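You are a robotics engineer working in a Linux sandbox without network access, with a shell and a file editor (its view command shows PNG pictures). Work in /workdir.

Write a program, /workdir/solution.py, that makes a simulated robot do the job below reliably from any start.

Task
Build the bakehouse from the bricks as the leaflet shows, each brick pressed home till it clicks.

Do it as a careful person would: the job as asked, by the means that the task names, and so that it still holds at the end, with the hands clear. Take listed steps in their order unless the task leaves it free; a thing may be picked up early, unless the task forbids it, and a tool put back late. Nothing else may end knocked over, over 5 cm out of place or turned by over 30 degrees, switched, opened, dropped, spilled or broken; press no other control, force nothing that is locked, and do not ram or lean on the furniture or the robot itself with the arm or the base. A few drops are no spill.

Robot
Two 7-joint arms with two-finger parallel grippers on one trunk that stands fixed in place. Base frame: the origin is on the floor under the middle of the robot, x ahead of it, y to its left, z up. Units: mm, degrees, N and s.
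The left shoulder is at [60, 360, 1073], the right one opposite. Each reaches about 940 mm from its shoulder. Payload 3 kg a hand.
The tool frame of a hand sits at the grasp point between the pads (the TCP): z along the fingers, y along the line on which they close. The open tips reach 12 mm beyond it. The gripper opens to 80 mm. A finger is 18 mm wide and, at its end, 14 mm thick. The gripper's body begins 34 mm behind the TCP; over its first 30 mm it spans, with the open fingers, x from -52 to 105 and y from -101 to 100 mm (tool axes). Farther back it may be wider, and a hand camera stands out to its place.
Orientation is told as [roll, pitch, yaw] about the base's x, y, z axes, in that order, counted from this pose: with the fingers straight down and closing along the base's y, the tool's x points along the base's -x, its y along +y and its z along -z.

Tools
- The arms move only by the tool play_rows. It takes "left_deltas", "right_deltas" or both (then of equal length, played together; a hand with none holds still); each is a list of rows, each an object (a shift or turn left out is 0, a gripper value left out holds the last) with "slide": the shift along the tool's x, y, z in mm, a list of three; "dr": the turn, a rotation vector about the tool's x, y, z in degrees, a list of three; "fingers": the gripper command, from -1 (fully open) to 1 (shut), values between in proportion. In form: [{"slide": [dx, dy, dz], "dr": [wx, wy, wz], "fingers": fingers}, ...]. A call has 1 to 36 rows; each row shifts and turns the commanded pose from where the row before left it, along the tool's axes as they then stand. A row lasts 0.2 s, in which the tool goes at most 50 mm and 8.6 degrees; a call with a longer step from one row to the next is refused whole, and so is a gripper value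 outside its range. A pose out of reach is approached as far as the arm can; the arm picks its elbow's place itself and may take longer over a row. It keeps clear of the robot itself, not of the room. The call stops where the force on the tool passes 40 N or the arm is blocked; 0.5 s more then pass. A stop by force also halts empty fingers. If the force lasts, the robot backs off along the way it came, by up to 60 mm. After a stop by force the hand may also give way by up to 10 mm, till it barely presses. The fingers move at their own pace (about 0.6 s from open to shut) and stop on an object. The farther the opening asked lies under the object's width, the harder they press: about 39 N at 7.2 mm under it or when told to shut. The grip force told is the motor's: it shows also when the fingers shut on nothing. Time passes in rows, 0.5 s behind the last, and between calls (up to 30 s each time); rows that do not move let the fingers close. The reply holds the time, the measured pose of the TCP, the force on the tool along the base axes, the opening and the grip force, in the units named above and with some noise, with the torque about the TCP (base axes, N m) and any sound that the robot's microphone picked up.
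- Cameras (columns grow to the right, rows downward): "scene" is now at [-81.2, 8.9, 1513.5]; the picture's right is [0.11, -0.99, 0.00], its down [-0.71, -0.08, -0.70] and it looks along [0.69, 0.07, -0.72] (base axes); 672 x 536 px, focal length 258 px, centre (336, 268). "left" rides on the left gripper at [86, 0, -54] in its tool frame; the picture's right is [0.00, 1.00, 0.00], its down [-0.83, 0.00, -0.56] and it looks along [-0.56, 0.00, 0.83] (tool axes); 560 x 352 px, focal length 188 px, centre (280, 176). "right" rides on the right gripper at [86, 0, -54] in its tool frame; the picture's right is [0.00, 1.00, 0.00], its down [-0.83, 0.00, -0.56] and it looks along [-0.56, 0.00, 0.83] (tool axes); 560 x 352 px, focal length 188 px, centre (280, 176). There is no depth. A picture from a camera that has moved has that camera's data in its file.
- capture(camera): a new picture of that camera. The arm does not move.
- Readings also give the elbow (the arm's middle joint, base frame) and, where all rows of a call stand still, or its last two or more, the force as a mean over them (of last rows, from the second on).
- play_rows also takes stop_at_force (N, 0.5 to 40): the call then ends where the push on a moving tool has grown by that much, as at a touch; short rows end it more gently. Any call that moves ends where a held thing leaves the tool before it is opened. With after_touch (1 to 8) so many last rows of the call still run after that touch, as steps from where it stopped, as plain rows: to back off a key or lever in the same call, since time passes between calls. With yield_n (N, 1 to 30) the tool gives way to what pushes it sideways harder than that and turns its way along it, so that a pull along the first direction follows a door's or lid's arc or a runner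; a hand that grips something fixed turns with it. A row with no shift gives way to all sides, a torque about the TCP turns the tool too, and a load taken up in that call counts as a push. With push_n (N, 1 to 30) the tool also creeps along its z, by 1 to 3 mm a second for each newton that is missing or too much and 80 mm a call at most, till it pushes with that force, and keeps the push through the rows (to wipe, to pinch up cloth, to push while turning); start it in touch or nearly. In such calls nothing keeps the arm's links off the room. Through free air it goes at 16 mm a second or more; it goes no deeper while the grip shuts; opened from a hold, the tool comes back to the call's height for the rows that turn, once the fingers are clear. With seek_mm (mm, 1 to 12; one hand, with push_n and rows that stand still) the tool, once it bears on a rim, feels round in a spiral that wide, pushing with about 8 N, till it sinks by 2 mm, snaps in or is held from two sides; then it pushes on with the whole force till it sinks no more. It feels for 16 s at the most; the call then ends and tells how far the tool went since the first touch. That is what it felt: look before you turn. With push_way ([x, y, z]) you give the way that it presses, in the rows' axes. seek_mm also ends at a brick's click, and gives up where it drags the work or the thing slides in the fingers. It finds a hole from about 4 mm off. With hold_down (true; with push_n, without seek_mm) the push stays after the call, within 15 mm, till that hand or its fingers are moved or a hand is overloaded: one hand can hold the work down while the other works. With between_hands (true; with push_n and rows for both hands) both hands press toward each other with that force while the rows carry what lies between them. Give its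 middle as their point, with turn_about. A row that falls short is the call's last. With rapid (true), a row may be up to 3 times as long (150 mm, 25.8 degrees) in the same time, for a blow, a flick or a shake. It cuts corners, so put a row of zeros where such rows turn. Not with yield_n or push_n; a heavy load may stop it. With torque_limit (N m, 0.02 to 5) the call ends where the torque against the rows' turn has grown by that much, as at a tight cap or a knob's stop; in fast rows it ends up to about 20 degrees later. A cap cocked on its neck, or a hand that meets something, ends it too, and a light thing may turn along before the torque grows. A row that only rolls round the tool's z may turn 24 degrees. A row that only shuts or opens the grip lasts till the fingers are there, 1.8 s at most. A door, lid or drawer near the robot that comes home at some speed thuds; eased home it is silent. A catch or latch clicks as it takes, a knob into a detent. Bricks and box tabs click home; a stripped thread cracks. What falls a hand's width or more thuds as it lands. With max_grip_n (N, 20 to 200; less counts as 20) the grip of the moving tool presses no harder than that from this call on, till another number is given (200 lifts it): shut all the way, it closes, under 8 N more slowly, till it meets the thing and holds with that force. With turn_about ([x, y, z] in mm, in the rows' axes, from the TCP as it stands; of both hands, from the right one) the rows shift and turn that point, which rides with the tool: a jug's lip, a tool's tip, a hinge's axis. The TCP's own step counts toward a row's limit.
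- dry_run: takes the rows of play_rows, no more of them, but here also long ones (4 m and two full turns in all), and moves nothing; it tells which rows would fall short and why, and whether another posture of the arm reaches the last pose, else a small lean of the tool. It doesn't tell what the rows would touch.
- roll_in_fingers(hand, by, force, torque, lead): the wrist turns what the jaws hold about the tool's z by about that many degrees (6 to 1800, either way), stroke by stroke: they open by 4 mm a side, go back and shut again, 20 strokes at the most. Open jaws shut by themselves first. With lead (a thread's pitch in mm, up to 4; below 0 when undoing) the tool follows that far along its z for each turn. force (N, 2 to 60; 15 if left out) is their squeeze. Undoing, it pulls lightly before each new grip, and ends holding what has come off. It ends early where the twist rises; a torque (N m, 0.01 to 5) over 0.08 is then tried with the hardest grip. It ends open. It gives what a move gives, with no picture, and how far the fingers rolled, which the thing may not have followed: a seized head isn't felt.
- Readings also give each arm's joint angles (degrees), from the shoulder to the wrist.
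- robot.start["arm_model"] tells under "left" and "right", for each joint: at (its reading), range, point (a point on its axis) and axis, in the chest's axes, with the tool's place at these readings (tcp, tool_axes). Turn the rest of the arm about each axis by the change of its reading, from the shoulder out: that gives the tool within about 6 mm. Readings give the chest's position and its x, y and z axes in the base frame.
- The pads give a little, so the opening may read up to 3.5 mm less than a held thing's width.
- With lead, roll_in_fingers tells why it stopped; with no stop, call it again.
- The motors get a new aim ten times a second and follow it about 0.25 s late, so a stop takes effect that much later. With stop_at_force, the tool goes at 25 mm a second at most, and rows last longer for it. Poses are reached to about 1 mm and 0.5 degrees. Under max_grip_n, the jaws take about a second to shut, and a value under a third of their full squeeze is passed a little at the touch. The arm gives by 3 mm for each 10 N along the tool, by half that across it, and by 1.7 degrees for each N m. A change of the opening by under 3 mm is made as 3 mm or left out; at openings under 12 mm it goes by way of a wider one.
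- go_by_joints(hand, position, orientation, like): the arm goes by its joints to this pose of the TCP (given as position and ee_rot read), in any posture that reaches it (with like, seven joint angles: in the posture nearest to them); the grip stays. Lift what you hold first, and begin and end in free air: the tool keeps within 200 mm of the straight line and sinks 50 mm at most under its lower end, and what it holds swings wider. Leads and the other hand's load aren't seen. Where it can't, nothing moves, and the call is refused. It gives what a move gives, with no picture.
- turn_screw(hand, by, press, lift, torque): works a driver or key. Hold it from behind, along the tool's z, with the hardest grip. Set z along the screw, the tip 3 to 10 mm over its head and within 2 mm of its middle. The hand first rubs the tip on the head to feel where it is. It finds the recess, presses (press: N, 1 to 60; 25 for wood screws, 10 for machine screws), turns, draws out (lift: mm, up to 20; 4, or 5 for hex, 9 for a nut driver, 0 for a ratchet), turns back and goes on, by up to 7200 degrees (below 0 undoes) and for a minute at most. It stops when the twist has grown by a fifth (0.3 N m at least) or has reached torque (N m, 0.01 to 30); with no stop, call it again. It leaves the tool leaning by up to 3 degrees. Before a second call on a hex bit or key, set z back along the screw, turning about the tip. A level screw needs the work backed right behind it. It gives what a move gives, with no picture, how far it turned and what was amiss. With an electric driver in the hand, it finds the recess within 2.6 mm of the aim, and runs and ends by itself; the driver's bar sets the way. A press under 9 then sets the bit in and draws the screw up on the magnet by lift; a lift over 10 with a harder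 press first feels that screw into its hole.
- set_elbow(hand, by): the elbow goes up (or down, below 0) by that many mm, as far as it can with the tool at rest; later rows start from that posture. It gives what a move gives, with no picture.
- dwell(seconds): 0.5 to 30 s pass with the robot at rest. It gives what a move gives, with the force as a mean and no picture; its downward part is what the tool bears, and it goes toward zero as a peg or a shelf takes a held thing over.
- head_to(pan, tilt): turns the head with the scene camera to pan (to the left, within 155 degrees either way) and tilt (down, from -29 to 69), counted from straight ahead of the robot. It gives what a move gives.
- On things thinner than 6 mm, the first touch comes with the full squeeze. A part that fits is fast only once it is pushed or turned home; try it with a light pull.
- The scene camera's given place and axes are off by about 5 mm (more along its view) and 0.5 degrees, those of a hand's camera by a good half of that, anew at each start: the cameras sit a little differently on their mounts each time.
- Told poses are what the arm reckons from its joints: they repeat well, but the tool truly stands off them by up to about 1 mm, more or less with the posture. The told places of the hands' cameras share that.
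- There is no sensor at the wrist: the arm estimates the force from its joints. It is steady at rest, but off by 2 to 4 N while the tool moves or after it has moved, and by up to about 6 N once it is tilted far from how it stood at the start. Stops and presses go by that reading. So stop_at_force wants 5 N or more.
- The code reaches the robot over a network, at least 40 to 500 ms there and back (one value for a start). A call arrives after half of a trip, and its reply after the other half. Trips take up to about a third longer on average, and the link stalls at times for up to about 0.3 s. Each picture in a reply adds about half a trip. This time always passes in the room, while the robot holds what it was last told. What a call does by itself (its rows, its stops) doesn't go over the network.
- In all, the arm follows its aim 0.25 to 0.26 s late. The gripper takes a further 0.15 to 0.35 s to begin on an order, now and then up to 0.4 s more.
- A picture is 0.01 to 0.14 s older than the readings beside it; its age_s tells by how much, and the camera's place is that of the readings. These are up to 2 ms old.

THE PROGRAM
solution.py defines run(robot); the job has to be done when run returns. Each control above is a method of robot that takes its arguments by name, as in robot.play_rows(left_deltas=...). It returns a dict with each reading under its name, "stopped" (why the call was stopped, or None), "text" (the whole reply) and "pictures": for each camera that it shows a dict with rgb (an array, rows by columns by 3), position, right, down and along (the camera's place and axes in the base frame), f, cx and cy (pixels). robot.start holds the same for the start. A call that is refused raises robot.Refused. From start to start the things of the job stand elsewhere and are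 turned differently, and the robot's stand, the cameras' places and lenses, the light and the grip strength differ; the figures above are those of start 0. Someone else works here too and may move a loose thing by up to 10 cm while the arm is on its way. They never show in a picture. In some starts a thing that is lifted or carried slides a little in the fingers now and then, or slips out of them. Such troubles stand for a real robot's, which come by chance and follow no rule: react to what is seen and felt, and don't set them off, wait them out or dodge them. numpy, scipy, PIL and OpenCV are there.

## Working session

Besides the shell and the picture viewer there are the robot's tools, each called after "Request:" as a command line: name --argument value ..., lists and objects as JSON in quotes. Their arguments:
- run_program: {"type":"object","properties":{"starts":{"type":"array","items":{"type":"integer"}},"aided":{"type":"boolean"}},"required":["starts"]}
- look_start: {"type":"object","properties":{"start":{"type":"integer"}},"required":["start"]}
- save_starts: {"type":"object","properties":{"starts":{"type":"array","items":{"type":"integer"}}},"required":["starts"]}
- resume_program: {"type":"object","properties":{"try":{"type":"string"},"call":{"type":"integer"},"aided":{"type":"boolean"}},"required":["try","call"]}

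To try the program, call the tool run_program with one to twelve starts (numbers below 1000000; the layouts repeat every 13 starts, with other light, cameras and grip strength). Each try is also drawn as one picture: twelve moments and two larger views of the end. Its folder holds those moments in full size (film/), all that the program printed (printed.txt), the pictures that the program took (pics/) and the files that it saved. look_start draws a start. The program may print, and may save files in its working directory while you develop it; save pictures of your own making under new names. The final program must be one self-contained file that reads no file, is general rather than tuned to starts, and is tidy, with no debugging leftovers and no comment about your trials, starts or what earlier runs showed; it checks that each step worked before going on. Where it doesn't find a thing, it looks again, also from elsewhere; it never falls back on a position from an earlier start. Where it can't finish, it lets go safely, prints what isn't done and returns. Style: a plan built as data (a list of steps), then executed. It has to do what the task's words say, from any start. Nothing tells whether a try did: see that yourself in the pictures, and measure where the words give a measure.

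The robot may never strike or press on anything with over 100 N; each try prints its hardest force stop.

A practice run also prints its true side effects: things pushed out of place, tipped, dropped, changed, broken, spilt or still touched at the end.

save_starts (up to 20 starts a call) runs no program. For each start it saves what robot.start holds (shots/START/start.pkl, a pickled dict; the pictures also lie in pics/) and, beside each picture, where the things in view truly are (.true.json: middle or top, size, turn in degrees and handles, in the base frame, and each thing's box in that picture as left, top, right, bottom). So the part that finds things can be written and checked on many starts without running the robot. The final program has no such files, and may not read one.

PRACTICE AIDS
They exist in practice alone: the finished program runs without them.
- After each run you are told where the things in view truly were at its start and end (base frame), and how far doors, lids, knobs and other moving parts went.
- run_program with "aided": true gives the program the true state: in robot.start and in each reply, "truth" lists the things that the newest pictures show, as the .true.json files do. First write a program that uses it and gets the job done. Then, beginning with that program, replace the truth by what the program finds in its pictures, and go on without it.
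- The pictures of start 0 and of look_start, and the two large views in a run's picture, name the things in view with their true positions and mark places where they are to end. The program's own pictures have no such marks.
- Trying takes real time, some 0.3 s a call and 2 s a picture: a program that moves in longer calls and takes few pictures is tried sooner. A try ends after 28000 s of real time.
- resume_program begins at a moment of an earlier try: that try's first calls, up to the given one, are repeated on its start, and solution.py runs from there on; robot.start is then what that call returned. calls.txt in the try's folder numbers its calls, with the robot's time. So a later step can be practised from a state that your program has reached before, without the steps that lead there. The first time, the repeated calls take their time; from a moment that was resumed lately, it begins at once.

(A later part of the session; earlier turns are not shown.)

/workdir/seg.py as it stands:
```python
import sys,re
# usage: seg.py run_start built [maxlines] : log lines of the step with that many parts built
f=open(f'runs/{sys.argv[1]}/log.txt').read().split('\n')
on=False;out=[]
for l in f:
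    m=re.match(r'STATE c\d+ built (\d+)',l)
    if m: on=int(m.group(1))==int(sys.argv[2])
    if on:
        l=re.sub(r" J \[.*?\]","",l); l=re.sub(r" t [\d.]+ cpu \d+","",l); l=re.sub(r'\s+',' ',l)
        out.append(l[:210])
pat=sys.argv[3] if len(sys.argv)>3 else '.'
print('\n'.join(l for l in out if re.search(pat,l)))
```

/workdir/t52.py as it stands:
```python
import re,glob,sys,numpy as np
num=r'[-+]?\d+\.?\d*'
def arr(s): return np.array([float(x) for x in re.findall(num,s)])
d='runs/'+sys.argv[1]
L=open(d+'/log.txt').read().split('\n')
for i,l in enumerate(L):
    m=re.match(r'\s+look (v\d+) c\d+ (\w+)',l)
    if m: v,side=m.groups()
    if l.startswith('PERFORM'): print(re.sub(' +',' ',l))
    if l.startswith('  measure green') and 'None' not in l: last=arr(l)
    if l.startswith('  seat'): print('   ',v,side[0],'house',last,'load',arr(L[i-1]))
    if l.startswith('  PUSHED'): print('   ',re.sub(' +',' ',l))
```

```bash
cd /workdir; cat runs/044_start240/printed.txt; python t52.py 044_start240 | sed -n 1,45p | cut -c1-200; python seg.py 044_start240 2 '!!|SOUND|heard|RUB|PERF|TILT' | head -40
```

```text
Trying again, since the grey brick doesn't go onto its studs.
Standing the fallen grey brick up.
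Standing the fallen grey brick up.
PERFORM Carry right grey brick [688.17 -9.1 35.86] tilt 0 [ 645. -165. 5.86]
PERFORM Drag right green base plate [842.3 -20.71 -46.16] tilt 25 [-120. 20. 0.]
PERFORM Carry right orange plate [589.21 161.58 15.86] tilt 0 step
    v038 r house [ 7.2554e+02  1.0900e+00  7.4007e+02 -8.0000e-02 -1.4000e-01 -4.6220e+01
  4.2000e-01] load [-0.44 -0.07  0.   -0.    0.   -0.15  0.47]
    v039 r house [ 7.2555e+02  1.3200e+00  7.3997e+02 -2.0000e-02 -1.1000e-01 -4.6170e+01
  3.8000e-01] load [-0.43 -0.03  0.    0.    0.   -0.02  0.47]
     PUSHED gap 2.8 clicked False orange plate tool off home [ 0.04 -0.32 -2.8 -0.3 -0.2 -0.05]
     PUSHED gap 1.6 clicked True bare
     PUSHED gap 0.7 clicked False bare
PERFORM Carry left grey brick [605.9 86.22 21.85] tilt 0 step
    v045 l house [ 7.2614e+02 -5.6000e-01  7.3822e+02 -3.0000e-02 -8.0000e-02 -4.6640e+01
  3.8000e-01] load [ 0.26  0.11 -0.    0.    0.   -0.06  0.5 ]
    v046 l house [ 7.2628e+02 -2.4000e-01  7.3814e+02  2.0000e-02  6.0000e-02 -4.6660e+01
  4.8000e-01] load [ 0.31  0.08 -0.   -0.    0.   -0.27  0.45]
     PUSHED gap 0.2 clicked True grey brick tool off home [-0.22 0.06 -0.2 0.1 -0.2 -0.1 ]
PERFORM Carry right white brick [ 644.39 -154.27 -0.74] tilt 0 [ 720. -210. 89.26]
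PERFORM Carry right grey brick [ 657. -216.92 0.56] tilt 0 step
    v058 r house [ 7.2593e+02  1.2000e-01  7.3996e+02  1.3000e-01  8.0000e-02 -4.6410e+01
  4.6000e-01] load [-1.19  0.11  0.    0.    0.   -0.36  0.74]
    v059 r house [ 7.2589e+02  1.0000e-02  7.4011e+02  1.0000e-01  1.3000e-01 -4.6370e+01
  4.2000e-01] load [-1.7   0.13  0.    0.    0.   -0.25  0.81]
     PUSHED gap 4.3 clicked False grey brick tool off home [ 0.17 0.42 -4.3 0.2 0.2 -0.13]
    v060 r house [ 7.2992e+02 -4.7000e-01  7.3995e+02  1.1000e-01  8.0000e-02 -4.6290e+01
  4.6000e-01] load [-0.17  0.02  0.   -0.    0.   -0.3   0.77]
    v061 r house [ 7.3005e+02 -6.3000e-01  7.3982e+02  1.6000e-01  1.1000e-01 -4.6300e+01
  4.3000e-01] load [ 0.9   0.81  0.    0.   -0.   -0.14  0.9 ]
     PUSHED gap 4.4 clicked False grey brick tool off home [-0.47 0.49 -4.4 0.1 0. 0.04]
    v062 r house [ 7.3052e+02 -2.1200e+00  7.4003e+02  1.2000e-01  1.2000e-01 -4.6370e+01
  4.5000e-01] load [ 0.63  1.06  0.    0.   -0.   -0.04  0.85]
    v063 r house [ 7.3030e+02 -2.0300e+00  7.3994e+02  9.0000e-02  1.3000e-01 -4.6330e+01
  4.3000e-01] load [ 0.19  0.94  0.   -0.    0.   -0.01  0.93]
     PUSHED gap 4.3 clicked False grey brick tool off home [-0.21 0.99 -4.3 0. 0. -0.02]
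    v064 r house [ 7.3009e+02 -2.6500e+00  7.3998e+02  1.4000e-01  1.0000e-01 -4.6400e+01
  4.5000e-01] load [-0.27  0.88  0.   -0.   -0.   -0.22  0.86]
    v065 r house [ 7.3012e+02 -2.4400e+00  7.3997e+02  9.0000e-02  1.1000e-01 -4.6410e+01
  4.4000e-01] load [ 1.23  1.13  0.   -0.    0.   -0.22  0.89]
     PUSHED gap 4.4 clicked False grey brick tool off home [ 0.24 0.51 -4.4 -0.1 0.1 0.01]
PERFORM Carry right grey brick [ 647.03 -227.57 -36.3 ] tilt 0 step
    v098 r house [ 7.3051e+02 -4.1500e+00  7.3996e+02 -1.0000e-02  1.1000e-01 -4.6470e+01
  4.9000e-01] load [ 0.09 -0.03  0.    0.    0.    0.18  0.45]
    v099 r house [ 7.3060e+02 -3.9500e+00  7.3991e+02  8.0000e-02  8.0000e-02 -4.6460e+01
  4.6000e-01] load [ 0.1  -0.09  0.   -0.    0.   -0.08  0.39]
     PUSHED gap 0.2 clicked True grey brick tool off home [ 0.05 -0.22 -0.2 0.3 0. 0.01]
PERFORM Carry left white arch [715.86 184.53 -84.37] tilt 0 step
PERFORM Carry right white brick [ 644.39 -154.27 -0.74] tilt 0 [ 720. -210. 89.26]
PERFORM Carry right grey brick [ 657. -216.92 0.56] tilt 0 step
 RUB
 RUB
 RUB
 RUB
!! Trying again, since the grey brick doesn't go onto its studs.
!! Standing the fallen grey brick up.
!! Standing the fallen grey brick up.
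PERFORM Carry right grey brick [ 647.03 -227.57 -36.3 ] tilt 0 step
 bear c383 r 9 at [753.4 -4.3 764.8] off [ 1.18 -3.04 -8.77 0.26 -0.2 0.12] F [0.7, -0.6, 11.8] w 30.8 ['heard: click']
```

```bash
cd /workdir; export OMP_NUM_THREADS=1 OPENBLAS_NUM_THREADS=1; grep -E "look v0(1[2-9]|[2-5][0-9]) |PERFORM|examine|MAP|TOUCH|load|stop" runs/044_start240/log.txt | sed -E 's/ J \[.*\]//; s/ +/ /g' | cut -c1-330 | sed -n 1,110p
```

```text
 play c30 l 9 {'stop_at_force': 7} at [656.3 142.4 775.5] off [-0.3 0.01 -8.67 0.1 0.1 -0.01] F [1.2, -0.1, 1.7] w 0.0 stopped in row 6 (left hand): the force on the tool changed by as much 
 TOUCH left white brick 739.6 seen 739.93
 look v012 c36 right at [ 690.6 -275. 915.8] -172 t 79.2 cpu 13
 look v013 c38 right at [ 693.2 -104.9 914.7] -158 t 82.8 cpu 14
 look v014 c40 right at [ 646. -233.2 839.4] -168 t 87.0 cpu 15
 look v015 c42 right at [ 694.1 -221.4 817.3] -163 t 89.7 cpu 15
 look v016 c44 right at [ 651.4 -204.2 839.8] 147 t 93.2 cpu 16
 look v017 c46 right at [ 686. -234.1 817.7] 102 t 96.5 cpu 16
 look v018 c48 right at [ 705.1 -191.9 839.3] 57 t 99.9 cpu 16
 look v019 c50 right at [ 673.9 -227.2 817.2] 12 t 103.2 cpu 17
 look v020 c52 right at [ 682.5 -215.2 816.7] -83 t 107.5 cpu 17
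 play c54 r 9 {'stop_at_force': 7} at [ 686. -218.8 768.1] off [ 0.05 0.41 0.11 -0.1 -0.3 0.18] F [-0.9, -0.1, 0.2] w 0.0 
 TOUCH right white brick 732.2 seen 741.31
 look v021 c58 right at [ 655.7 -494. 916.3] 167 t 122.0 cpu 17
 look v022 c60 right at [ 669.3 -319.8 916.5] -176 t 125.1 cpu 18
 look v023 c62 right at [ 642.1 -152.2 916.6] -161 t 128.5 cpu 19
 look v024 c64 right at [557.3 138.2 840.5] -135 t 133.2 cpu 20
 look v025 c66 right at [591.2 172.9 818.1] -130 t 135.8 cpu 20
 look v026 c68 right at [546.2 165.3 840.2] -180 t 139.3 cpu 21
 look v027 c70 right at [591.6 158.1 817.6] 135 t 142.7 cpu 21
 look v028 c72 right at [577.7 158.4 818.5] 45 t 147.2 cpu 21
 look v029 c74 right at [579.1 172.8 818.1] -50 t 151.6 cpu 22
 play c76 r 9 {'stop_at_force': 7} at [588.6 160.1 763.7] off [-0.1 0.83 -9.96 0.1 -0. -0.1 ] F [-1.3, -1.2, -0.8] w 0.0 stopped in row 7 (right hand): the force on the tool changed by as muc 
 TOUCH right orange plate 740.6 seen 739.64
 look v030 c81 right at [805.2 -37.3 939.5] -157 t 176.8 cpu 32
MAP 740.1 [('long brown plate', [826.0, 214.0], 0.85, 1), ('white round brick', [767.0, 117.0], 0.85, 1), ('brown brick', [719.0, 391.0], 0.83, 1), ('white arch', [716.0, 186.0], 0.87, 1), ('black brick', [711.0, -137.0], 0.86, 1), ('white brick', [685.0, -220.0], 0.87, 1), ('grey brick', [688.0, -10.0], 0.67, 1), ('yellow slope
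 look v031 c83 right at [688.8 -10.9 813.8] 36 t 185.5 cpu 34
 examine x -> grey brick [688.17 -9.1 740.74 0. 0. 35.86] 0.41 
PERFORM Carry right grey brick [688.17 -9.1 35.86] tilt 0 [ 645. -165. 5.86]
 play c85 r 9 {'stop_at_force': 7} at [688.1 -9.3 757.3] off [ 0.17 -0.12 1.8 -0.2 -0.1 -0.04] F [-0.4, -0.6, -0.6] w 40.0 
 look v032 c88 right at [687.9 -9.4 792.7] 36 t 193.5 cpu 35
 load [ 0.76 -0.06 -0. -0. 0. -0.23] 0.52
 look v033 c90 right at [ 643.4 -164.9 787.4] 6 t 196.4 cpu 36
 play c91 r 9 {'stop_at_force': 7} at [ 644. -164.7 781.9] off [ 0.08 0.35 -24.7 -0.1 0.1 0.19] F [-0.7, 0.4, -0.5] w 30.8 stopped in row 3 (right hand): the force on the tool changed by as muc 
 look v034 c96 right at [817.2 -25. 816.2] -166 t 209.4 cpu 37
PERFORM Drag right green base plate [842.3 -20.71 -46.16] tilt 25 [-120. 20. 0.]
 play c98 r 8 {'stop_at_force': 7} at [843.3 -20.7 765.8] off [ 1.72 0.23 -1.37 -0.02 0.3 0.03] F [-0.6, -0.4, 1.2] w 56.1 
 look v035 c104 right at [689.4 -19.3 940.7] -152 t 228.9 cpu 41
 look v036 c106 right at [588.7 158.2 810.3] 16 t 237.7 cpu 42
 examine x -> orange plate [589.21 161.58 739.71 0. 0. 15.86] 0.3 
PERFORM Carry right orange plate [589.21 161.58 15.86] tilt 0 step
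 play c108 r 9 {'stop_at_force': 7} at [589.4 161.8 754.9] off [-0.25 0.16 0.4 -0.1 0. -0.24] F [-1.8, 0.4, -0.7] w 40.0 
 look v037 c111 right at [589.2 161.3 789.3] 16 t 245.3 cpu 43
 load [ 0.56 -0.11 0. -0. 0. -0.22] 0.52
 look v038 c113 right at [724.7 23.3 792.3] 44 t 248.2 cpu 44
 load [-0.44 -0.07 0. -0. 0. -0.15] 0.47
 play c115 r 8 {'stop_at_force': 7} at [726.1 24.6 768.8] off [ 0.05 0.21 0.1 -0.3 -0.1 -0.37] F [0.0, -1.2, -1.4] w 30.6 
 look v039 c116 right at [726.1 24.6 768.8] 44 t 253.9 cpu 46
 load [-0.43 -0.03 0. 0. 0. -0.02] 0.47
 look v040 c131 right at [726.5 24.3 764.2] 44 t 286.8 cpu 49
 look v041 c136 right at [726.2 23. 825.4] -46 t 296.7 cpu 52
 play c138 r 6 {'stop_at_force': 7} at [726.6 22.8 774.3] off [-0.1 0.18 0.8 0.1 -0.1 0.21] F [-0.8, -0.5, 0.1] w 0.0 
 look v042 c143 right at [726.9 23.3 824.5] -46 t 309.9 cpu 55
 play c145 r 6 {'stop_at_force': 7} at [726.4 22.5 775.2] off [ 0.09 0.22 -0.1 -0.1 -0.3 -0.06] F [-0.6, -1.9, -0.5] w 0.0 
 look v043 c153 left at [607.5 86.8 814.6] -158 t 335.8 cpu 57
 examine x -> grey brick [605.9 86.22 738.68 0. 0. 21.85] 0.33 
PERFORM Carry left grey brick [605.9 86.22 21.85] tilt 0 step
 play c155 l 9 {'stop_at_force': 7} at [605.9 85.9 758.3] off [-0.12 0.3 0.8 -0.1 -0. 0.35] F [0.5, 0.3, 1.1] w 40.0 
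 look v044 c158 left at [604.8 85.9 793.5] -158 t 343.4 cpu 58
 load [ 1.51 0.08 -0. -0. 0. -0.2 ] 0.52
 look v045 c160 left at [701.1 46.4 796.4] -46 t 348.2 cpu 59
 load [ 0.26 0.11 -0. 0. 0. -0.06] 0.5
 play c162 l 8 {'stop_at_force': 7} at [703.3 47.3 772.4] off [-0.13 0.2 -0.2 -0.2 0. -0.03] F [0.5, 0.0, 0.6] w 30.8 
 look v046 c163 left at [703.3 47.3 772.4] -47 t 353.1 cpu 60
 load [ 0.31 0.08 -0. -0. 0. -0.27] 0.45
 look v047 c176 right at [ 645.1 -165.3 814.7] 96 t 378.9 cpu 63
 examine x -> white brick [ 644.39 -154.27 740.41 0. 0. -0.74] 0.25 
PERFORM Carry right white brick [ 644.39 -154.27 -0.74] tilt 0 [ 720. -210. 89.26]
 play c178 r 9 {'stop_at_force': 7} at [ 643.9 -154.1 757.7] off [-0.17 0.5 1.4 0.3 0.1 -0.14] F [-1.1, -0.6, -1.3] w 40.0 
 look v048 c181 right at [ 643.8 -153.9 793.1] 89 t 387.0 cpu 64
 load [ 0.93 -0.06 0. -0. 0. -0.2 ] 0.5
 look v049 c183 right at [ 720.1 -210. 788.1] 89 t 389.5 cpu 65
 play c184 r 9 {'stop_at_force': 7} at [ 720.2 -211. 759. ] off [ 0.24 -0.27 -1.7 -0.1 -0. 0.07] F [-0.4, 0.2, 2.2] w 30.8 
 look v050 c191 left at [654.9 494.1 913.7] -167 t 407.6 cpu 65
 look v051 c193 left at [668.4 320.4 914.1] 176 t 410.7 cpu 65
 look v052 c195 left at [641.4 153.3 914.9] 160 t 414.0 cpu 66
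 look v053 c198 right at [ 749.6 -398.2 915.5] 177 t 428.2 cpu 67
 look v054 c200 right at [ 750.5 -228.3 915.4] -169 t 431.8 cpu 68
 look v055 c202 right at [753.2 -56.8 915.3] -157 t 435.7 cpu 70
 look v056 c204 right at [ 657.5 -219.2 818.5] -1 t 444.7 cpu 71
 examine x -> grey brick [ 657. -216.92 742.13 0. 0. 0.56] 0.73 
PERFORM Carry right grey brick [ 657. -216.92 0.56] tilt 0 step
 play c206 r 9 {'stop_at_force': 7} at [ 656.5 -216.5 759. ] off [ 0.5 0.42 0.1 0. 0.1 -0.04] F [-0.6, -0.9, -1.3] w 40.0 
 look v057 c209 right at [ 656.7 -216.6 794.2] 1 t 452.6 cpu 72
 load [-1.83 0.03 0. 0. 0. -0.03] 0.69
 look v058 c211 right at [748.7 -1.5 796.7] 133 t 458.0 cpu 73
 load [-1.19 0.11 0. 0. 0. -0.36] 0.74
 play c213 r 8 {'stop_at_force': 7} at [749.3 -0.9 772.7] off [ 0.03 -0.02 0.2 -0. 0.1 0.06] F [-1.3, -0.8, 0.8] w 30.8 
 look v059 c214 right at [749.3 -0.9 772.7] 134 t 463.6 cpu 75
 load [-1.7 0.13 0. 0. 0. -0.25] 0.81
 load [-0.17 0.02 0. -0. 0. -0.3 ] 0.77
 play c229 r 8 {'stop_at_force': 7} at [754.1 -2.7 772.8] off [ 0.39 0.34 0.1 -0.1 -0.1 0.1 ] F [-0.5, -0.6, -1.3] w 30.8 
 load [ 0.9 0.81 0. 0. -0. -0.14] 0.9
 load [ 0.63 1.06 0. 0. -0. -0.04] 0.85
 play c245 r 8 {'stop_at_force': 7} at [755. -3.2 772.7] off [-0.65 0.35 0.2 0.1 -0. -0.13] F [-1.1, -0.8, -0.9] w 30.8 
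 load [ 0.19 0.94 0. -0. 0. -0.01] 0.93
 load [-0.27 0.88 0. -0. -0. -0.22] 0.86
 play c261 r 8 {'stop_at_force': 7} at [754.7 -3.7 773.2] off [ 0.25 0.17 -0.3 0. 0. -0.28] F [-1.5, -0.3, -0.5] w 30.8 
 load [ 1.23 1.13 0. -0. 0. -0.22] 0.89
 play c277 r 10 {'stop_at_force': 7} at [ 644.5 -212.9 759.2] off [ 0.07 -1.11 -1.68 -0.1 0.3 0.48] F [-2.2, -1.6, 4.0] w 30.8 
MAP 740.1 [('long brown plate', [825.0, 216.0], 0.9, 1), ('white round brick', [766.0, 116.0], 0.91, 1), ('brown brick', [718.0, 391.0], 0.88, 1), ('white arch', [716.0, 181.0], 0.88, 1), ('black brick', [714.0, -139.0], 0.8, 1), ('yellow slope', [678.0, -388.0], 0.87, 1), ('white brick', [657.0, 141.0], 0.9, 1), ('red slope', [
 play c316 r 11 {'stop_at_force': 7} at [ 641.8 -216.5 757.2] off [ 0.23 0.26 0.53 0.06 -0.3 -0.05] F [-1.8, 1.0, 0.1] w 40.7 
 play c330 r 10 {'stop_at_force': 7} at [ 650.5 -213.7 759.8] off [-0.31 0.26 -1.75 0.13 -0. -0.11] F [-2.6, -0.8, 4.4] w 31.3 
 play c347 r 11 {'stop_at_force': 7} at [ 647.1 -211.3 758.9] off [ 0.37 0.26 1.02 0.37 -0.2 -0.23] F [-1.1, -0.9, -2.5] w 40.7 
 play c352 r 9 {'stop_at_force': 7} at [ 643.2 -224.2 757.7] off [ 2.02 0.15 -1.79 -0.02 0.3 -0.15] F [0.3, 0.8, -0.6] w 31.3 stopped in row 9 (right hand): the force on the tool changed by as muc 
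 examine x -> grey brick [ 647.03 -227.57 739.78 0. 0. -36.3 ] 0.32 
PERFORM Carry right grey brick [ 647.03 -227.57 -36.3 ] tilt 0 step
 play c371 r 9 {'stop_at_force': 7} at [ 647. -228.4 758.3] off [-0.47 -0.69 0.8 -0. 0.3 0.2 ] F [-0.9, -0.5, -0.4] w 40.0 
 load [-0.28 -0.02 0. 0. 0. 0.09] 0.5
 load [ 0.09 -0.03 0. 0. 0. 0.18] 0.45
```

```bash
cd /workdir; cat runs/044_start238/printed.txt; grep -n -B14 -A10 "met something" runs/044_start238/log.txt | sed -E 's/ J \[.*\]//; s/ +/ /g' | cut -c1-260; echo ======; grep -n -B12 -A6 -E "passed|40 N" runs/044_start242/log.txt | sed -E 's/ J \[.*\]//; s/ +/ /g' | cut -c1-260 | head -60
```

```text
Trying again, since the white brick has left the fingers.
Trying again, since the red slope met something on its way down.
390-STATE c395 built 8 next red slope
391- look v093 c397 right at [ 674.2 -220.3 810.3] -25 t 888.4 cpu 128
392- examine x -> red slope [ 671.4 -219.58 739.02 0. 0. 155.09] 0.28 
393-PERFORM Carry right red slope [ 671.4 -219.58 155.09] tilt 0 step
394- play c399 r 10 {'stop_at_force': 7} at [ 675.2 -222. 754.1] off [-0.47 -0.59 0.95 -0. -0.2 -0.11] F [-0.5, 1.3, 0.5] w 41.2 
395- play c400 r 1 {'max_grip_n': 200} at [ 675.2 -222. 754.3] off [-0.47 -0.59 0.75 -0. -0.2 -0.11] F [-0.6, 1.3, 0.8] w 31.0 
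396- look v094 c402 right at [ 675.1 -221.4 789.4] -25 t 896.7 cpu 128
397- load [ 0.03 0.33 -0. 0. 0. -0.05] 0.48
398- look v095 c404 right at [620.6 -60.2 856.7] -2 t 900.1 cpu 129
399- measure green base plate [671.41 -76.5 739.67 0.48 0.64 -2.1 ] 0.49
400- measure green base plate [671.54 -76.54 739.4 0.49 0.67 -2.08] 0.49
401- load [-3.45 0.42 -2.34 0.01 4.33 -0.01] 0.82
402- seat: part off [-2.66 1.79 29.66 -0.28 4.33 -0.22]
403- play c406 r 8 {'stop_at_force': 7} at [618.3 -57.8 837.6] off [-0.26 0.44 -3.21 -0.1 -0.13 0.21] F [-2.1, 0.3, 2.2] w 30.8 stopped in row 8 (right hand): the force on the tool changed by as muc 
404:!! Trying again, since the red slope met something on its way down.
405- look v096 c409 right at [595.8 -70.5 914.1] -152 t 914.9 cpu 131
406- look v097 c411 right at [ 676.7 -223.8 786.1] 6 t 923.1 cpu 132
407- play c412 r 10 {'stop_at_force': 7} at [ 677.6 -225.3 762.8] off [ 0.27 -0.95 -7.72 -0. -0.1 0. ] F [0.2, 0.1, 0.9] w 30.8 stopped in row 8 (right hand): the force on the tool changed by as muc 
408- play c413 r 1 {'max_grip_n': 20} at [ 677.6 -225.3 762.8] off [ 0. 0. 0. 0.01 0. -0.1 ] F [0.3, 0.3, 0.5] w 31.0 
409- play c414 r 1 {'max_grip_n': 20} at [ 677.6 -225.3 762.7] off [-0.01 0. 0.1 -0.03 0. 0.4 ] F [0.3, 0.2, -0.2] w 41.0 
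410- play c416 r 1 {'max_grip_n': 20} at [ 677.5 -225.4 807.2] off [ 0.07 -0.09 0.61 -0.03 0. 0.4 ] F [-1.7, -0.6, -1.3] w 41.0 
411- play c417 r 1 {'max_grip_n': 200} at [ 677.6 -225.4 807.1] off [-0.04 -0.1 0.7 -0.13 0.5 0.4 ] F [-1.1, 0.7, -0.7] w 49.0 
412- look v098 c420 right at [ 656.8 -229.4 914.6] -168 t 940.2 cpu 132
413-MAP 739.55 [('white round brick', [611.0, 166.0], 0.92, 1), ('black brick', [750.0, -412.0], 0.9, 1), ('yellow slope', [686.0, -346.0], 0.91, 1), ('red slope', [839.0, -143.0], 0.9, 1), ('brown brick', [614.0, 46.0], 0.93, 1), ('red slope', [675.0, -225.0]
414- look v099 c422 right at [635.4 -92.4 939.3] -156 t 943.6 cpu 133
======
387- look v074 c356 left at [812. 37.1 814.9] -58 t 703.5 cpu 117
388- examine x -> black brick [824.85 20.62 739.23 0. 0. 32.31] 0.29 
389- look v075 c359 right at [804. 8.9 807.6] -148 t 715.5 cpu 118
390- examine x -> black brick [825.04 21.7 739.83 0. 0. 31.82] 0.79 
391-PERFORM Carry right black brick [825.04 21.7 31.82] tilt 25 [ 735. 45. -178.18]
392- play c361 r 10 {'stop_at_force': 7} at [824.9 21.5 756.4] off [-0.74 0.1 1.07 -0.07 0. -0.07] F [0.0, 0.6, -0.5] w 41.3 
393- play c362 r 1 {'max_grip_n': 200} at [824.8 21.5 756.4] off [-0.82 0.05 1.03 -0.07 0. -0.07] F [0.0, 0.7, -0.4] w 31.0 
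394- look v076 c364 right at [825. 20.9 791.1] -148 t 722.5 cpu 118
395- load [-0.08 0.27 0.15 -0. -0. 0.16] 0.44
396- look v077 c366 right at [734.5 44.9 785.3] -178 t 725.0 cpu 118
397- play c367 r 9 {'stop_at_force': 7} at [734.7 45.7 756.4] off [ 0.8 -0.44 -1.45 0.19 0.2 0.24] F [0.1, 1.0, 2.2] w 31.0 
398- play c368 r 1 {'max_grip_n': 20} at [734.8 45.8 756.4] off [ 0.89 -0.54 -1.4 0.09 0.2 0.24] F [-0.4, 0.5, 2.6] w 31.4 
399: play c369 r 1 {'max_grip_n': 20} at [734.3 46.2 754.8] off [-0.23 -0.95 -0.16 0.09 0.1 0.24] F [0.0, 0.6, -0.2] w 41.3 stopped in row 1 (right hand): the force on the tool passed its limit 
400-STATE c370 built 10 next black brick
401- play c372 l 19 at [732.6 44.2 814.7] off [ 2.42 -0.72 -1.15 0.2 0.1 0.62] F [-0.1, 0.3, -0.3] w 41.3 
402- look v078 c374 left at [735.1 45.1 813.4] 2 t 742.6 cpu 119
403- examine x -> black brick [735.88 45.26 738.51 0. 0. 1.47] 0.28 
404-PERFORM Carry left black brick [735.88 45.26 1.47] tilt 0 step
405- play c376 l 8 {'stop_at_force': 7} at [736. 45. 758.9] off [-0.11 -0.26 -0.35 -0.2 0.2 -0.03] F [1.0, 0.2, 1.8] w 41.3 
```

```bash
cd /workdir; cat src/d_map.py; cat src/e_planner.py
```

```text
# ------------------------------------------------------------------------------------------
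# What is on the table

HAND_BODY = [corners((-22, 22), (-102, 102), (-100, -33)), corners((-53, -20), (-17, 17), (-80, -41)),
             corners((20, 106), (-15, 15), (-100, -46)), corners((-55, 55), (-55, 55), (-220, -100))]
WRIST = corners((-175, 175), (-140, 140), (-420, -195))  # comes down low when the hand leans far over
HAND_AXES = np.array([(1, 0, 0), (0, 1, 0), (0, 0, 1), (0, 0.8, 0.6), (0, -0.8, 0.6)])


def hand_pieces(width):
    return np.array(finger_pieces(width) + HAND_BODY)


def footprint(kind, at):
    return hull(carry(at, kind.box))


def distance_between(one, other):
    """The distance between two convex polygons, at least; below 0 where they overlap."""
    edges = np.concatenate([polygon - np.roll(polygon, 1, 0) for polygon in (one, other)])
    normals = edges[:, ::-1] * (1, -1) / (norm(edges, axis=1, keepdims=True) + 1e-9)
    a, b = one @ normals.T, other @ normals.T
    return np.maximum(a.min(0) - b.max(0), b.min(0) - a.max(0)).max()


class Obstacles:
    """Things as convex columns, which a hand that comes from above has to stay clear of."""

    def __init__(self, things):
        things = list(things) or [(UNKNOWN, flat(0, 0, -1e4))]
        self.points = np.array([carry(at, kind.column) for kind, at in things])
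        self.axes = np.array([np.r_[at[:3, :3].T, [at[:3, :3] @ kind.slant]] for kind, at in things])
        self.own = np.einsum("npi,nai->nap", self.points, self.axes)

    def gaps(self, tool, pieces):
        """Each obstacle's least distance from pieces that ride with the tool."""
        def apart(a, b):
            return np.maximum(a.min(-1) - b.max(-1), b.min(-1) - a.max(-1)).max(-1)

        pieces = carry(tool, np.r_[pieces, [WRIST]] if tool[2, 2] > -0.94 else pieces)
        hand_axes = HAND_AXES @ tool[:3, :3].T
        by_hand = apart((hand_axes @ pieces.transpose(0, 2, 1))[:, None], hand_axes @ self.points.transpose(0, 2, 1))
        by_own = apart(self.axes @ pieces.transpose(0, 2, 1)[:, None], self.own)
        return np.maximum(by_hand, by_own).min(0)

    def gap(self, tool, pieces):
        return self.gaps(tool, pieces).min()


class Slab:
    """A strip of what stands leaning back beyond the free table top: the leaflet."""

    column = np.array([(x, y, z) for y in (-20, 20)
                       for x, z in ((0, -200), (400, -200), (400, 300), (120, 300), (0, 0))], float)
    slant = np.array([-300, 0, 120]) / np.hypot(300, 120)


class Item:
    """Something loose on the table, with what the pictures so far took it for.
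    It is wanted if it has been matched with a part that is still to be built in."""

    def __init__(self, sighting):
        self.votes, self.poses, self.wanted = Counter(), {}, False
        self.add(sighting)

    def add(self, sighting):
        trust = (sighting.score - 0.6) * (0.15 if sighting.cut else 1)
        merit = trust * (300 / sighting.distance) ** 2
        self.votes = Counter({kind: 0.9 * votes for kind, votes in self.votes.items()})
        self.votes[sighting.kind] += min(trust, merit)
        if merit > 0.6 * self.poses.get(sighting.kind.shape, (0,))[0]:
            self.poses[sighting.kind.shape] = (merit, sighting.pose)
        self.kind = max(self.votes, key=self.votes.get)

    def belief(self, kind):
        """How likely it is of a kind; a part of the same shape may have been taken for it."""
        alike = min(0.1, sum(votes for other, votes in self.votes.items() if other.shape == kind.shape))
        return (self.votes[kind] + alike) / (sum(self.votes.values()) + 0.3)

    @property
    def pose(self):
        return self.poses[self.kind.shape][1]

    @pose.setter
    def pose(self, at):
        """Takes a close measurement, which outweighs far sightings."""
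        self.poses = dict.fromkeys([*self.poses, self.kind.shape], (2.0, at))

    @property
    def footprint(self):
        return footprint(self.kind, self.pose)


class TableMap:
    """The table's height, where its top has been seen, and the loose things on it."""

    CORNER, CELL, SHAPE = np.array([300.0, -900.0]), 5.0, (200, 360)

    def __init__(self, height):
        self.height = height
        self.top = np.zeros(self.SHAPE[::-1], np.uint8)
        self.items = []

    def cells(self, points):
        return np.int32(np.round((points - self.CORNER) / self.CELL))

    def note(self, view, covered):
        """Brings the map up to date with a picture; returns each item with its sighting in it."""
        hidden = view.blind | covered
        bare = (view.family == TABLE) & ~hidden
        laid = view.from_above(opened(bare, 3), self.height, self.CORNER, self.SHAPE, self.CELL)
        reach = cv2.circle(np.zeros_like(self.top), self.cells(view.eye[:2]).tolist(),
                           int(2.5 * (view.eye[2] - self.height) / self.CELL), 1, -1)
        self.top |= (laid > 0.9) & (reach > 0)
        for item in list(self.items):
            core = view.cover([carry(item.pose, corners((-5, 5), (-5, 5), (2, min(item.kind.height, 9))))])
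            if (core & bare).sum() > max(5, 0.7 * core.sum()):
                self.items.remove(item)
        seen = {}
        for sighting in sight_parts(view, self.height, hidden):
            outline = footprint(sighting.kind, sighting.pose)
            middle = sighting.pose[:2, 3]
            same = [item for item in self.items if item not in seen and distance_between(item.footprint, outline) < -6]
            if same:
                item = min(same, key=lambda item: norm(item.pose[:2, 3] - middle))
                item.add(sighting)
            else:
                item = Item(sighting)
                self.items.append(item)
            seen[item] = sighting
        for item in seen:
            self.drop_doubles(item)
        return {item: sighting for item, sighting in seen.items() if item in self.items}

    def forget(self, item):
        self.items = [other for other in self.items if other is not item]

    def drop_doubles(self, item):
        """Of two items in one place, the one with less support goes."""
        for other in list(self.items):
            if other is not item and item in self.items and distance_between(item.footprint, other.footprint) < -12:
                self.items.remove(min(item, other, key=lambda one: max(one.votes.values())))

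    def mark(self, outline):
        """Counts an outline as table top. What was seen deep inside it was a part of the house."""
        cv2.fillConvexPoly(self.top, self.cells(outline), 1)
        self.items = [item for item in self.items if distance_between(item.footprint, outline) > -8]

    def known_top(self):
        """The table top, with the gaps that things on it leave closed."""
        top = self.top.copy()
        for item in self.items:
            cv2.fillConvexPoly(top, self.cells(item.footprint), 1)
        return cv2.morphologyEx(top, cv2.MORPH_CLOSE, disc(7))

    def backdrop(self):
        """Slabs along the far end of the known top."""
        top, slabs = self.known_top(), []
        for row in range(0, self.SHAPE[1], 8):
            filled = np.r_[top[row:row + 8].all(0), False]
            if filled.sum() > 20:
                first = np.argmax(filled)
                x, y = self.CORNER + self.CELL * np.array([first + np.argmin(filled[first:]), row + 3.5])
                slabs.append((Slab, flat(x, y, self.height)))
        return slabs
# ------------------------------------------------------------------------------------------
# Deciding what to do next

Grip = namedtuple("Grip", "hand tilt cost")
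Pick = namedtuple("Pick", "cost arm start grip")
Carry = namedtuple("Carry", "arm item hand start goal step")
Drag = namedtuple("Drag", "arm item hand width shift")
Rescue = namedtuple("Rescue", "cost arm hand width held")
FINGER_ROOM, MOAT, EASY_REACH = 4.5, 22.0, 10.0
TIP_GAP = {ORANGE: 2.7, BEAM: 1.0, ROOF: 3.0, YELLOW: 3.0}


def opening(kind):
    return 2 * (kind.half[1] + FINGER_ROOM)


def tip_drop(tilt):
    """How far the lowest edge of tilted finger tips lies under the TCP."""
    return TIP * np.cos(np.radians(tilt)) + 9 * abs(np.sin(np.radians(tilt)))


@lru_cache(None)
def grips_of(kind):
    """Hand poses in a part's frame. The fingers close across its width, their tips above the studs it will sit on."""
    grips = []
    itself = Obstacles([(kind, np.eye(4))])
    slope = kind.form == "slope"
    end = kind.half[0] - 11
    offsets = (0,) if kind is ROUND else (0, -24, 24, -end, end) if end > 24 else (0, -4, 4)
    for turn, tilt, offset in product((0, 180) if slope else (0,), (0, 15, -15, 25, 35, 45), offsets):
        gap = min(TIP_GAP.get(kind, 6.5), 3 if tilt > 15 else np.inf)
        hand = hand_pose((offset - 4 * (kind is ROOF), 0, gap + tip_drop(tilt)), turn, tilt)
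        if itself.gap(hand, np.array(HAND_BODY)) > 1.5:
            grips.append(Grip(hand, tilt, abs(tilt) / 10 + (tilt < 0) + abs(offset) / 6))
    return grips


LEANING_HANDS = np.array([hand_pose((0, 0, 0), 0, tilt) for tilt in range(-50, 51)])
LOWEST_POINTS = np.array([carry(hand, hand_pieces(SHUT))[..., 2].min() for hand in LEANING_HANDS])


def set_down(kind, held):
    """The most nearly upright pose at the origin in which a hand can set a held part on a top without touching that."""
    parts = LEANING_HANDS @ held
    feet = (parts[:, 2, :3] @ kind.shell.T).min(1) + parts[:, 2, 3]
    best = np.argmax(parts[:, 2, 2] - np.maximum(feet - 1 - LOWEST_POINTS, 0))
    foot = np.r_[carry(parts[best], kind.middle)[:2], feet[best]]
    return flat(0, 0, 0, -yaw_of(parts[best])) @ shifted(parts[best], -foot)


def backed_off(hand):
    """The pose from which the hand takes its last look at what it will grip."""
    return hand @ pose((0, 0, -55))


class Planner:
    """Knows the table and the house so far, and picks the next carry or drag."""

    def __init__(self, arms, table):
        self.arms, self.table = arms, table
        self.base = None
        self.built = []
        self.tried = []  # the hand poses that a move was begun with in this step

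    @property
    def remaining(self):
        return PLAN[len(self.built):]

    @property
    def loose(self):
        return [item for item in self.table.items if item is not self.base]

    def house(self, base, steps):
        return [(step.kind, base @ step.at) for step in steps]

    def obstacles(self, without=None, base=None, steps=None):
        things = [(item.kind, item.pose) for item in self.loose if item is not without] + self.table.backdrop()
        if self.base and without is not self.base:
            base = self.base.pose if base is None else base
            things += [(BASE, base)] + self.house(base, self.built if steps is None else steps)
        return Obstacles(things)

    def identify(self):
        """Shares the parts that are still to come out among the loose items, as best fits their looks."""
        items, kinds = self.loose, [step.kind for step in self.remaining] + [BASE] * (self.base is None)
        beliefs = np.reshape([item.belief(kind) for item in items for kind in kinds], (len(items), len(kinds)))
        matches = dict(zip(*linear_sum_assignment(beliefs, maximize=True)))
        for i, item in enumerate(items):
            item.wanted = i in matches and beliefs[i, matches[i]] > 0.1
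            item.kind = kinds[matches[i]] if item.wanted else max(item.votes, key=item.votes.get)

    def items_of(self, kind):
        """The items taken for a kind, the nearest to the plate first."""
        items = [item for item in self.loose if item.wanted and item.kind is kind]
        return sorted(items, key=lambda item: norm((item.pose - self.base.pose)[:2, 3])) if self.base else items

    def step_for(self, item):
        return next((step for step in self.remaining if item.wanted and step.kind is item.kind), None)

    @staticmethod
    @lru_cache(None)
    def fittings(index):
        """For each grip that clears the house at a step: its cost, and the part's and the hand's pose on the plate."""
        step = PLAN[index]
        house = Obstacles((earlier.kind, earlier.at) for earlier in PLAN[:index]
                          if earlier.at[2, 3] + earlier.kind.height > step.at[2, 3] + 1)
        pieces = hand_pieces(opening(step.kind))
        result = {}
        for grip in grips_of(step.kind):
            if abs(grip.tilt) <= (0 if step.kind in (BEAM, ROOF) else 15) and abs(grip.hand[0, 3]) < 10:
                for at in step.kind.stances(step.at):
                    gap = house.gap(at @ grip.hand, pieces)
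                    if gap > 2.5:
                        result.setdefault(id(grip), []).append((8 / gap, at, at @ grip.hand))
        return result

    def staleness(self, hand):
        """The cost of trying again what has led nowhere before."""
        return 2 * sum(norm(six(inv(tried) @ hand)) < 12 for tried in self.tried)

    def picks(self, kind, at, obstacles):
        """The ways in which a part that lies at a pose can be gripped, the best first."""
        picks, pieces = [], hand_pieces(opening(kind))
        for start, grip in product(kind.stances(at), grips_of(kind)):
            hand = start @ grip.hand
            arms = [arm for arm in self.arms if arm.reaches(hand) and arm.reaches(backed_off(hand))]
            gap = obstacles.gap(hand, pieces) if arms else 0
            for arm in arms if gap > 1 else ():
                stay = min(norm(six(inv(arm.aim) @ backed_off(hand))) / 100, 0.8)
                strain = max(0, 1.5 - arm.spare_reach(hand) / 20) + (arm.roll(hand) / arm.ROLL_RANGE) ** 6
                picks.append(Pick(grip.cost + 5 / gap + stay + 0.5 * strain + self.staleness(hand), arm, start, grip))
        return sorted(picks, key=lambda pick: pick.cost)

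    def direct(self, item, at, step, base, steps):
        """The carry from a pose straight to a step's place, if there is one."""
        fittings = self.fittings(next(i for i, other in enumerate(PLAN) if other is step))
        best = (np.inf, None)
        for pick in self.picks(step.kind, at, self.obstacles(item, base, steps)):
            for cost, goal, hand in fittings.get(id(pick.grip), ()):
                hand = base @ hand
                if pick.cost + cost < best[0] and pick.arm.reaches(hand, spare=EASY_REACH):
                    cost += pick.cost + (pick.arm.roll(hand) / pick.arm.ROLL_RANGE) ** 4
                    if cost < best[0]:
                        best = (cost, Carry(pick.arm, item, pick.start @ pick.grip.hand, pick.start, goal, step))
        return best[1]

    def placers(self, index, base, shifts=0, spare=0):
        """For each arm, whether it reaches a step's place."""
        hands = [hand for options in self.fittings(index).values() for _, _, hand in options]
        return np.array([np.any([arm.reaches(base @ hand, shifts, EASY_REACH + spare) for hand in hands], 0)
                         for arm in self.arms])

    def in_the_way(self, item, shift):
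        """The other things that lie on an item's way, or too near where it ends."""
        goal = item.footprint + shift[:2]
        way = hull(np.r_[item.footprint, goal])
        return [other for other in self.loose if other is not item and (
            distance_between(other.footprint, goal) < MOAT - 8 * (not shift.any())
            or shift.any() and distance_between(other.footprint, way) < 8)]

    def on_the_top(self, outline, shifts):
        """For each shift, whether an outline lies well within the table top."""
        inside = cv2.distanceTransform(self.table.known_top(), cv2.DIST_L2, 3) * self.table.CELL
        cells = np.clip(self.table.cells(outline + shifts[:, None, :2]), 0, np.subtract(self.table.SHAPE, 1))
        return inside[cells[..., 1], cells[..., 0]].min(1) > 20

    def site_shift(self):
        """Where to the base plate is best slid so that the arms can build on it with the fewest extra moves."""
        shifts = np.array([(x, y, 0) for x in range(-300, 101, 20) for y in range(-400, 401, 20)], float)
        moved = shifts.any(1)
        cost = moved + norm(shifts, axis=1) / 300
        cost[moved & ~self.on_the_top(self.base.footprint, shifts)] = np.inf
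        taken = []
        for index in range(len(self.built), len(PLAN)):
            can = self.placers(index, self.base.pose, shifts, 14 * moved)
            item = next((item for item in self.items_of(PLAN[index].kind) if item not in taken), None)
            taken.append(item)
            far = np.array([norm(item.pose[:2, 3] - arm.shoulder[:2]) if item else 0 for arm in self.arms])
            extra = (far > 770) * (1.0 if far.min() < 770 else 0.5 * (far > far.min()))
            cost += np.where(can, extra[:, None], np.inf).min(0)
        best = (np.inf, None)
        for i in np.argsort(cost):
            if cost[i] >= best[0]:
                break
            total = cost[i] + len(self.in_the_way(self.base, shifts[i]))
            if total < best[0]:
                best = (total, shifts[i])
        return best[1]

    def spots(self, item, site):
        """Free poses on the table for a part, the nearest first; they keep clear of the plate and its way."""
        others = [other.footprint for other in self.loose if other is not item]
        plate = footprint(BASE, site)
        zones = [(outline, 26) for outline in others] + [(plate, 50), (hull(np.r_[plate, self.base.footprint]), 24)]
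        free = self.table.known_top()
        for outline, _ in zones:
            cv2.fillConvexPoly(free, self.table.cells(outline), 0)
        room = cv2.distanceTransform(free, cv2.DIST_L2, 3)[::3, ::3] * self.table.CELL
        rows, columns = np.nonzero(room > 22 + min(item.kind.half))
        places = self.table.CORNER + 3 * self.table.CELL * np.c_[columns, rows]
        cost = norm(places - item.pose[:2, 3], axis=1) - 2 * np.minimum(room[rows, columns], 35 + max(item.kind.half))
        nearest = np.min([norm(places - arm.shoulder[:2], axis=1) for arm in self.arms], 0)
        for i in np.argsort(cost):
            for turn in (0, 30, -30, 60, -60, 90, -90, 135, -135, 180) if 480 < nearest[i] < 745 else ():
                at = flat(*places[i], self.table.height, yaw_of(item.pose) + turn)
                outline = footprint(item.kind, at)
                if ((turn or norm(places[i] - item.pose[:2, 3]) > 15)
                        and all(distance_between(outline, zone) > margin for zone, margin in zones)):
                    yield at

    def set_aside(self, item, site, picks=None, avoid=None):
        """A carry to a free spot: one from which the part can be built in later, if there is any."""
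        step, obstacles = self.step_for(item), self.obstacles(item)
        picks = self.picks(item.kind, item.pose, obstacles) if picks is None else picks
        if not picks:
            return None
        index = next((i for i, other in enumerate(PLAN) if other is step), None)
        placers = [arm for arm, can in zip(self.arms, self.placers(index, site)) if can] if step else self.arms
        pieces, fallback, tries = hand_pieces(opening(item.kind)), None, 0
        for at in self.spots(item, site):
            near = any(norm(at[:2, 3] - arm.shoulder[:2]) < 755 for arm in placers)
            if fallback and not near or avoid is not None and distance_between(footprint(item.kind, at), avoid) < 24:
                continue
            for pick in picks[:12]:
                goal = at @ inv(item.pose) @ pick.start
                hand = goal @ pick.grip.hand
                if pick.arm.reaches(hand, spare=EASY_REACH) and obstacles.gap(hand, pieces) > 5:
                    move = Carry(pick.arm, item, pick.start @ pick.grip.hand, pick.start, goal, None)
                    if step is None or near and self.direct(item, at, step, site, PLAN[:index]):
                        return move
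                    fallback, tries = fallback or move, tries + near
                    break
            if tries > 150:
                break
        return fallback

    def shelf_for(self, arm, item):
        """A free pose on the table for the part that an arm holds. One that won't stand yet is laid
        with its studs toward the arm, which can then turn it further."""
        obstacles, pieces = self.obstacles(), hand_pieces(arm.width + 2 * FINGER_ROOM)
        rest = set_down(item.kind, arm.load.at)
        for spot in self.spots(item, self.base.pose):
            at = spot @ rest
            hand, inward = at @ inv(arm.load.at), (arm.shoulder - spot[:3, 3])[:2]
            if ((at[2, 2] > 0.9 or at[:2, 2] @ inward >= 0) and arm.reaches(hand, spare=EASY_REACH)
                    and obstacles.gap(hand, pieces) > 5):
                return at
        raise Trouble(f"there is no free spot for the {item.kind.name}")

    def haunts(self):
        """Points all over the table and the house at which a fallen part may lie."""
        rows, columns = np.nonzero(cv2.erode(self.table.known_top(), disc(5)))
        places = self.table.CORNER + self.table.CELL * np.c_[columns, rows]
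        over_house = norm(places - self.base.pose[:2, 3], axis=1) < norm(BASE.half)
        return np.concatenate([np.insert(places[over_house | (z < 36)], 2, self.table.height + z, axis=1)
                               for z in range(6, 132, 6)])

    def rescue(self, kind, at):
        """How to grip a fallen part so that it can be turned most nearly upright.
        Fingers that can't get in squarely come askew, and turn the part as they shut.
        A plate that lies on its studs is taken by one end, so that it can be stood on the other."""
        obstacles, options, middle = self.obstacles(), [], carry(at, kind.middle)
        ends = (0, 5 - kind.half[0], kind.half[0] - 5) if kind.height < BRICK and at[2, 2] < -0.5 else (0,)
        for turn, skew in product(range(0, 360, min(kind.period, 90)), (0, 20, -20, 40, -40)):
            across = (at @ flat(0, 0, 0, turn + 90))[:3, 0]
            yaw = np.degrees(np.arctan2(-across[0], across[1]))
            spread = (carry(at, kind.shell) - middle) @ flat(0, 0, 0, yaw + skew)[:3, 1]
            width = 2 * (abs(spread).max() + FINGER_ROOM)
            if abs(across[2]) > 0.45 or width > OPEN:
                continue
            pieces = hand_pieces(width)
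            for tilt, end in product((-30, -25, -15, 0, 15, 30, 40, 45, 50), ends[:1] if skew else ends):
                for lift in range(0, 11, 2):
                    place = carry(flat(*middle, yaw), (end, 0, lift))
                    hand, square = (hand_pose(place, way, tilt) @ pose((0, 0, -3.75)) for way in (yaw + skew, yaw))
                    held = inv(square) @ at
                    if (carry(hand, pieces)[..., 2].min() > self.table.height + 0.5
                            and carry(held, kind.shell)[:, 2].min() > -31 and obstacles.gap(hand, pieces) > 0.5):
                        lean = np.degrees(np.arccos(min(set_down(kind, held)[2, 2], 1)))
                        cost = lean + abs(tilt) / 10 + lift / 2 + 10 * abs(across[2]) + abs(skew) / 2
                        options += [Rescue(cost + max(0, 3 - arm.spare_reach(hand) / 20) + 5 * self.staleness(hand),
                                           arm, hand, width, held)
                                    for arm in self.arms if arm.reaches(hand, np.array([(0, 0, 0), (0, 0, 40)])).all()]
                        break
        return min(options, key=lambda option: option.cost, default=None)

    def pressing(self, step, point):
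        """An arm and a pose on the plate that put shut fingers on a point of a part, unless that is covered."""
        top, options = carry(step.at, point), []
        higher = Obstacles((other.kind, other.at) for other in self.built
                           if other is not step and other.at[2, 3] + other.kind.height > top[2])
        for arm, tilt, yaw in product(self.arms, (0, 15, 25, 35), (0, 180, 90, 270)):
            local = hand_pose(top + (0, 0, tip_drop(tilt)), yaw, tilt)
            hand = self.base.pose @ local
            if (higher.gap(local, hand_pieces(SHUT)) > 0.5 and arm.reaches(hand, spare=EASY_REACH / 2)
                    and arm.reaches(backed_off(hand))):
                away = min(norm(six(inv(arm.aim) @ hand)) / 100, 2)
                options.append((tilt / 10 + (yaw % 180 > 0) + away, arm, local))
        return min(options, key=lambda option: option[0])[1:] if options else None

    def drag(self, item, shift, others):
        """A way to slide an item past others by pressing the finger tips on it, where that doesn't tip it over."""
        if item is self.base:
            width, points = 56, [(u, v) for u in (0, -40, 40) for v in (0, -28, 28)]
            things = self.house(item.pose, self.built)
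        else:
            lever, end = 11 * (shift @ item.pose[:3, :2]) / norm(shift), item.kind.half[0] - 12
            along = (0, -end, end) if end > 24 else item.kind.crown[:1]
            width, points = SHUT, [(u, 0) for u in along if (abs(lever + (u, 0)) < item.kind.half).all()]
            things = []
        pieces, own = hand_pieces(width), Obstacles(things)
        best = (np.inf, None)
        for arm, point, tilt, yaw in product(self.arms, points, (0, 15, 25, 35, 45, 50), range(0, 360, 15)):
            place = carry(item.pose, (*point, item.kind.height + STUD_HEIGHT + tip_drop(tilt)))
            hand = hand_pose(place, yaw_of(item.pose) + yaw, tilt)
            tips = carry(inv(item.pose) @ hand, [(0, side * (width / 2 + 7), 0) for side in (-1, 1)])
            cost = (tilt / 15 + norm(point) / 30 + (arm.roll(hand) / arm.ROLL_RANGE) ** 4
                    + max(0, 1.5 - arm.spare_reach(hand) / 10)
                    + min(norm(six(inv(arm.aim) @ backed_off(hand))) / 100, 0.8) + self.staleness(hand))
            if (cost < best[0] and (item is not self.base or (abs(tips[:, :2]) < np.subtract(BASE.half, 6)).all())
                    and arm.reaches(hand, np.array([0 * shift, shift])).all() and arm.reaches(backed_off(hand))
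                    and own.gap(hand, pieces) > 4
                    and all(others.gap(shifted(hand, s * shift), pieces) > 2 for s in np.linspace(0, 1, 9))):
                best = (cost, Drag(arm, item, hand, width, shift))
        return best[1]

    def slide_free(self, item, site):
        """Slides a part that no grip gets at to where one does, or first clears its way."""
        options, plate = [], self.base.footprint
        fixed = Obstacles(self.table.backdrop() + [(BASE, self.base.pose)] + self.house(self.base.pose, PLAN))
        for angle, length in product(range(0, 360, 15), (40, 60, 80, 110)):
            shift = length * np.array([np.cos(np.radians(angle)), np.sin(np.radians(angle)), 0])
            way = hull(np.r_[item.footprint, item.footprint + shift[:2]])
            if (distance_between(way, plate) > min(10, distance_between(item.footprint, plate) - 1)
                    and self.on_the_top(item.footprint, shift[None])[0]
                    and any(pick.arm.reaches(pick.start @ pick.grip.hand, spare=2 * EASY_REACH)
                            for pick in self.picks(item.kind, shifted(item.pose, shift), fixed))):
                blockers = self.in_the_way(item, shift)
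                options.append((len(blockers), length, abs(angle - 180), shift, blockers, way))
        for _, _, _, shift, blockers, way in sorted(options, key=lambda option: option[:3]):
            move = self.drag(item, shift, Obstacles([]) if blockers else self.obstacles(item))
            if move and blockers:
                move = self.set_aside(blockers[0], site, avoid=way)
            if move:
                return move
        return None

    def move_away(self, item, site):
        """Any move that gets a part toward a better spot: a carry, clearing its neighbours, or a drag."""
        move = self.set_aside(item, site)
        fixed = Obstacles(self.table.backdrop() + [(BASE, self.base.pose)] + self.house(self.base.pose, self.built))
        if move is None and self.picks(item.kind, item.pose, fixed):
            room = footprint(UNKNOWN, item.pose @ np.diag([3.0, 3.0, 1, 1]))
            near = [other for other in self.loose if other is not item and distance_between(other.footprint, room) < 20]
            near.sort(key=lambda other: distance_between(other.footprint, item.footprint))
            move = next(filter(None, (self.set_aside(other, site, avoid=room) for other in near)), None)
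        return move or self.slide_free(item, site)

    def gets_harder(self, item):
        """Whether the growing house would hinder a pick: next to it, or so far off that the wrist passes low."""
        if distance_between(item.footprint, self.base.footprint) < 110:
            if not self.picks(item.kind, item.pose, self.obstacles(item, steps=PLAN[:len(self.built) + 1])):
                return True
        return (min(norm((item.pose[:3, 3] - arm.shoulder)[:2]) for arm in self.arms) > 760
                and all(pick.grip.tilt > 15 for pick in self.picks(item.kind, item.pose, Obstacles([]))))

    def next_move(self, item):
        """The next thing to do toward building an item in as the next step."""
        shift = self.site_shift()
        if shift is None:
            return None
        site = shifted(self.base.pose, shift)
        blockers = self.in_the_way(self.base, shift)
        blockers.sort(key=lambda other: min(norm(other.pose[:3, 3] - arm.aim[:3, 3]) for arm in self.arms))
        move = next(filter(None, (self.move_away(other, site) for other in blockers)), None)
        if move or shift.any():
            return move or self.drag(self.base, shift, self.obstacles(self.base))
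        for other in self.loose:
            if other is not item and other.wanted and self.gets_harder(other):
                move = move or self.move_away(other, site)
        return move or self.direct(item, item.pose, self.remaining[0], site, self.built) or self.move_away(item, site)
```

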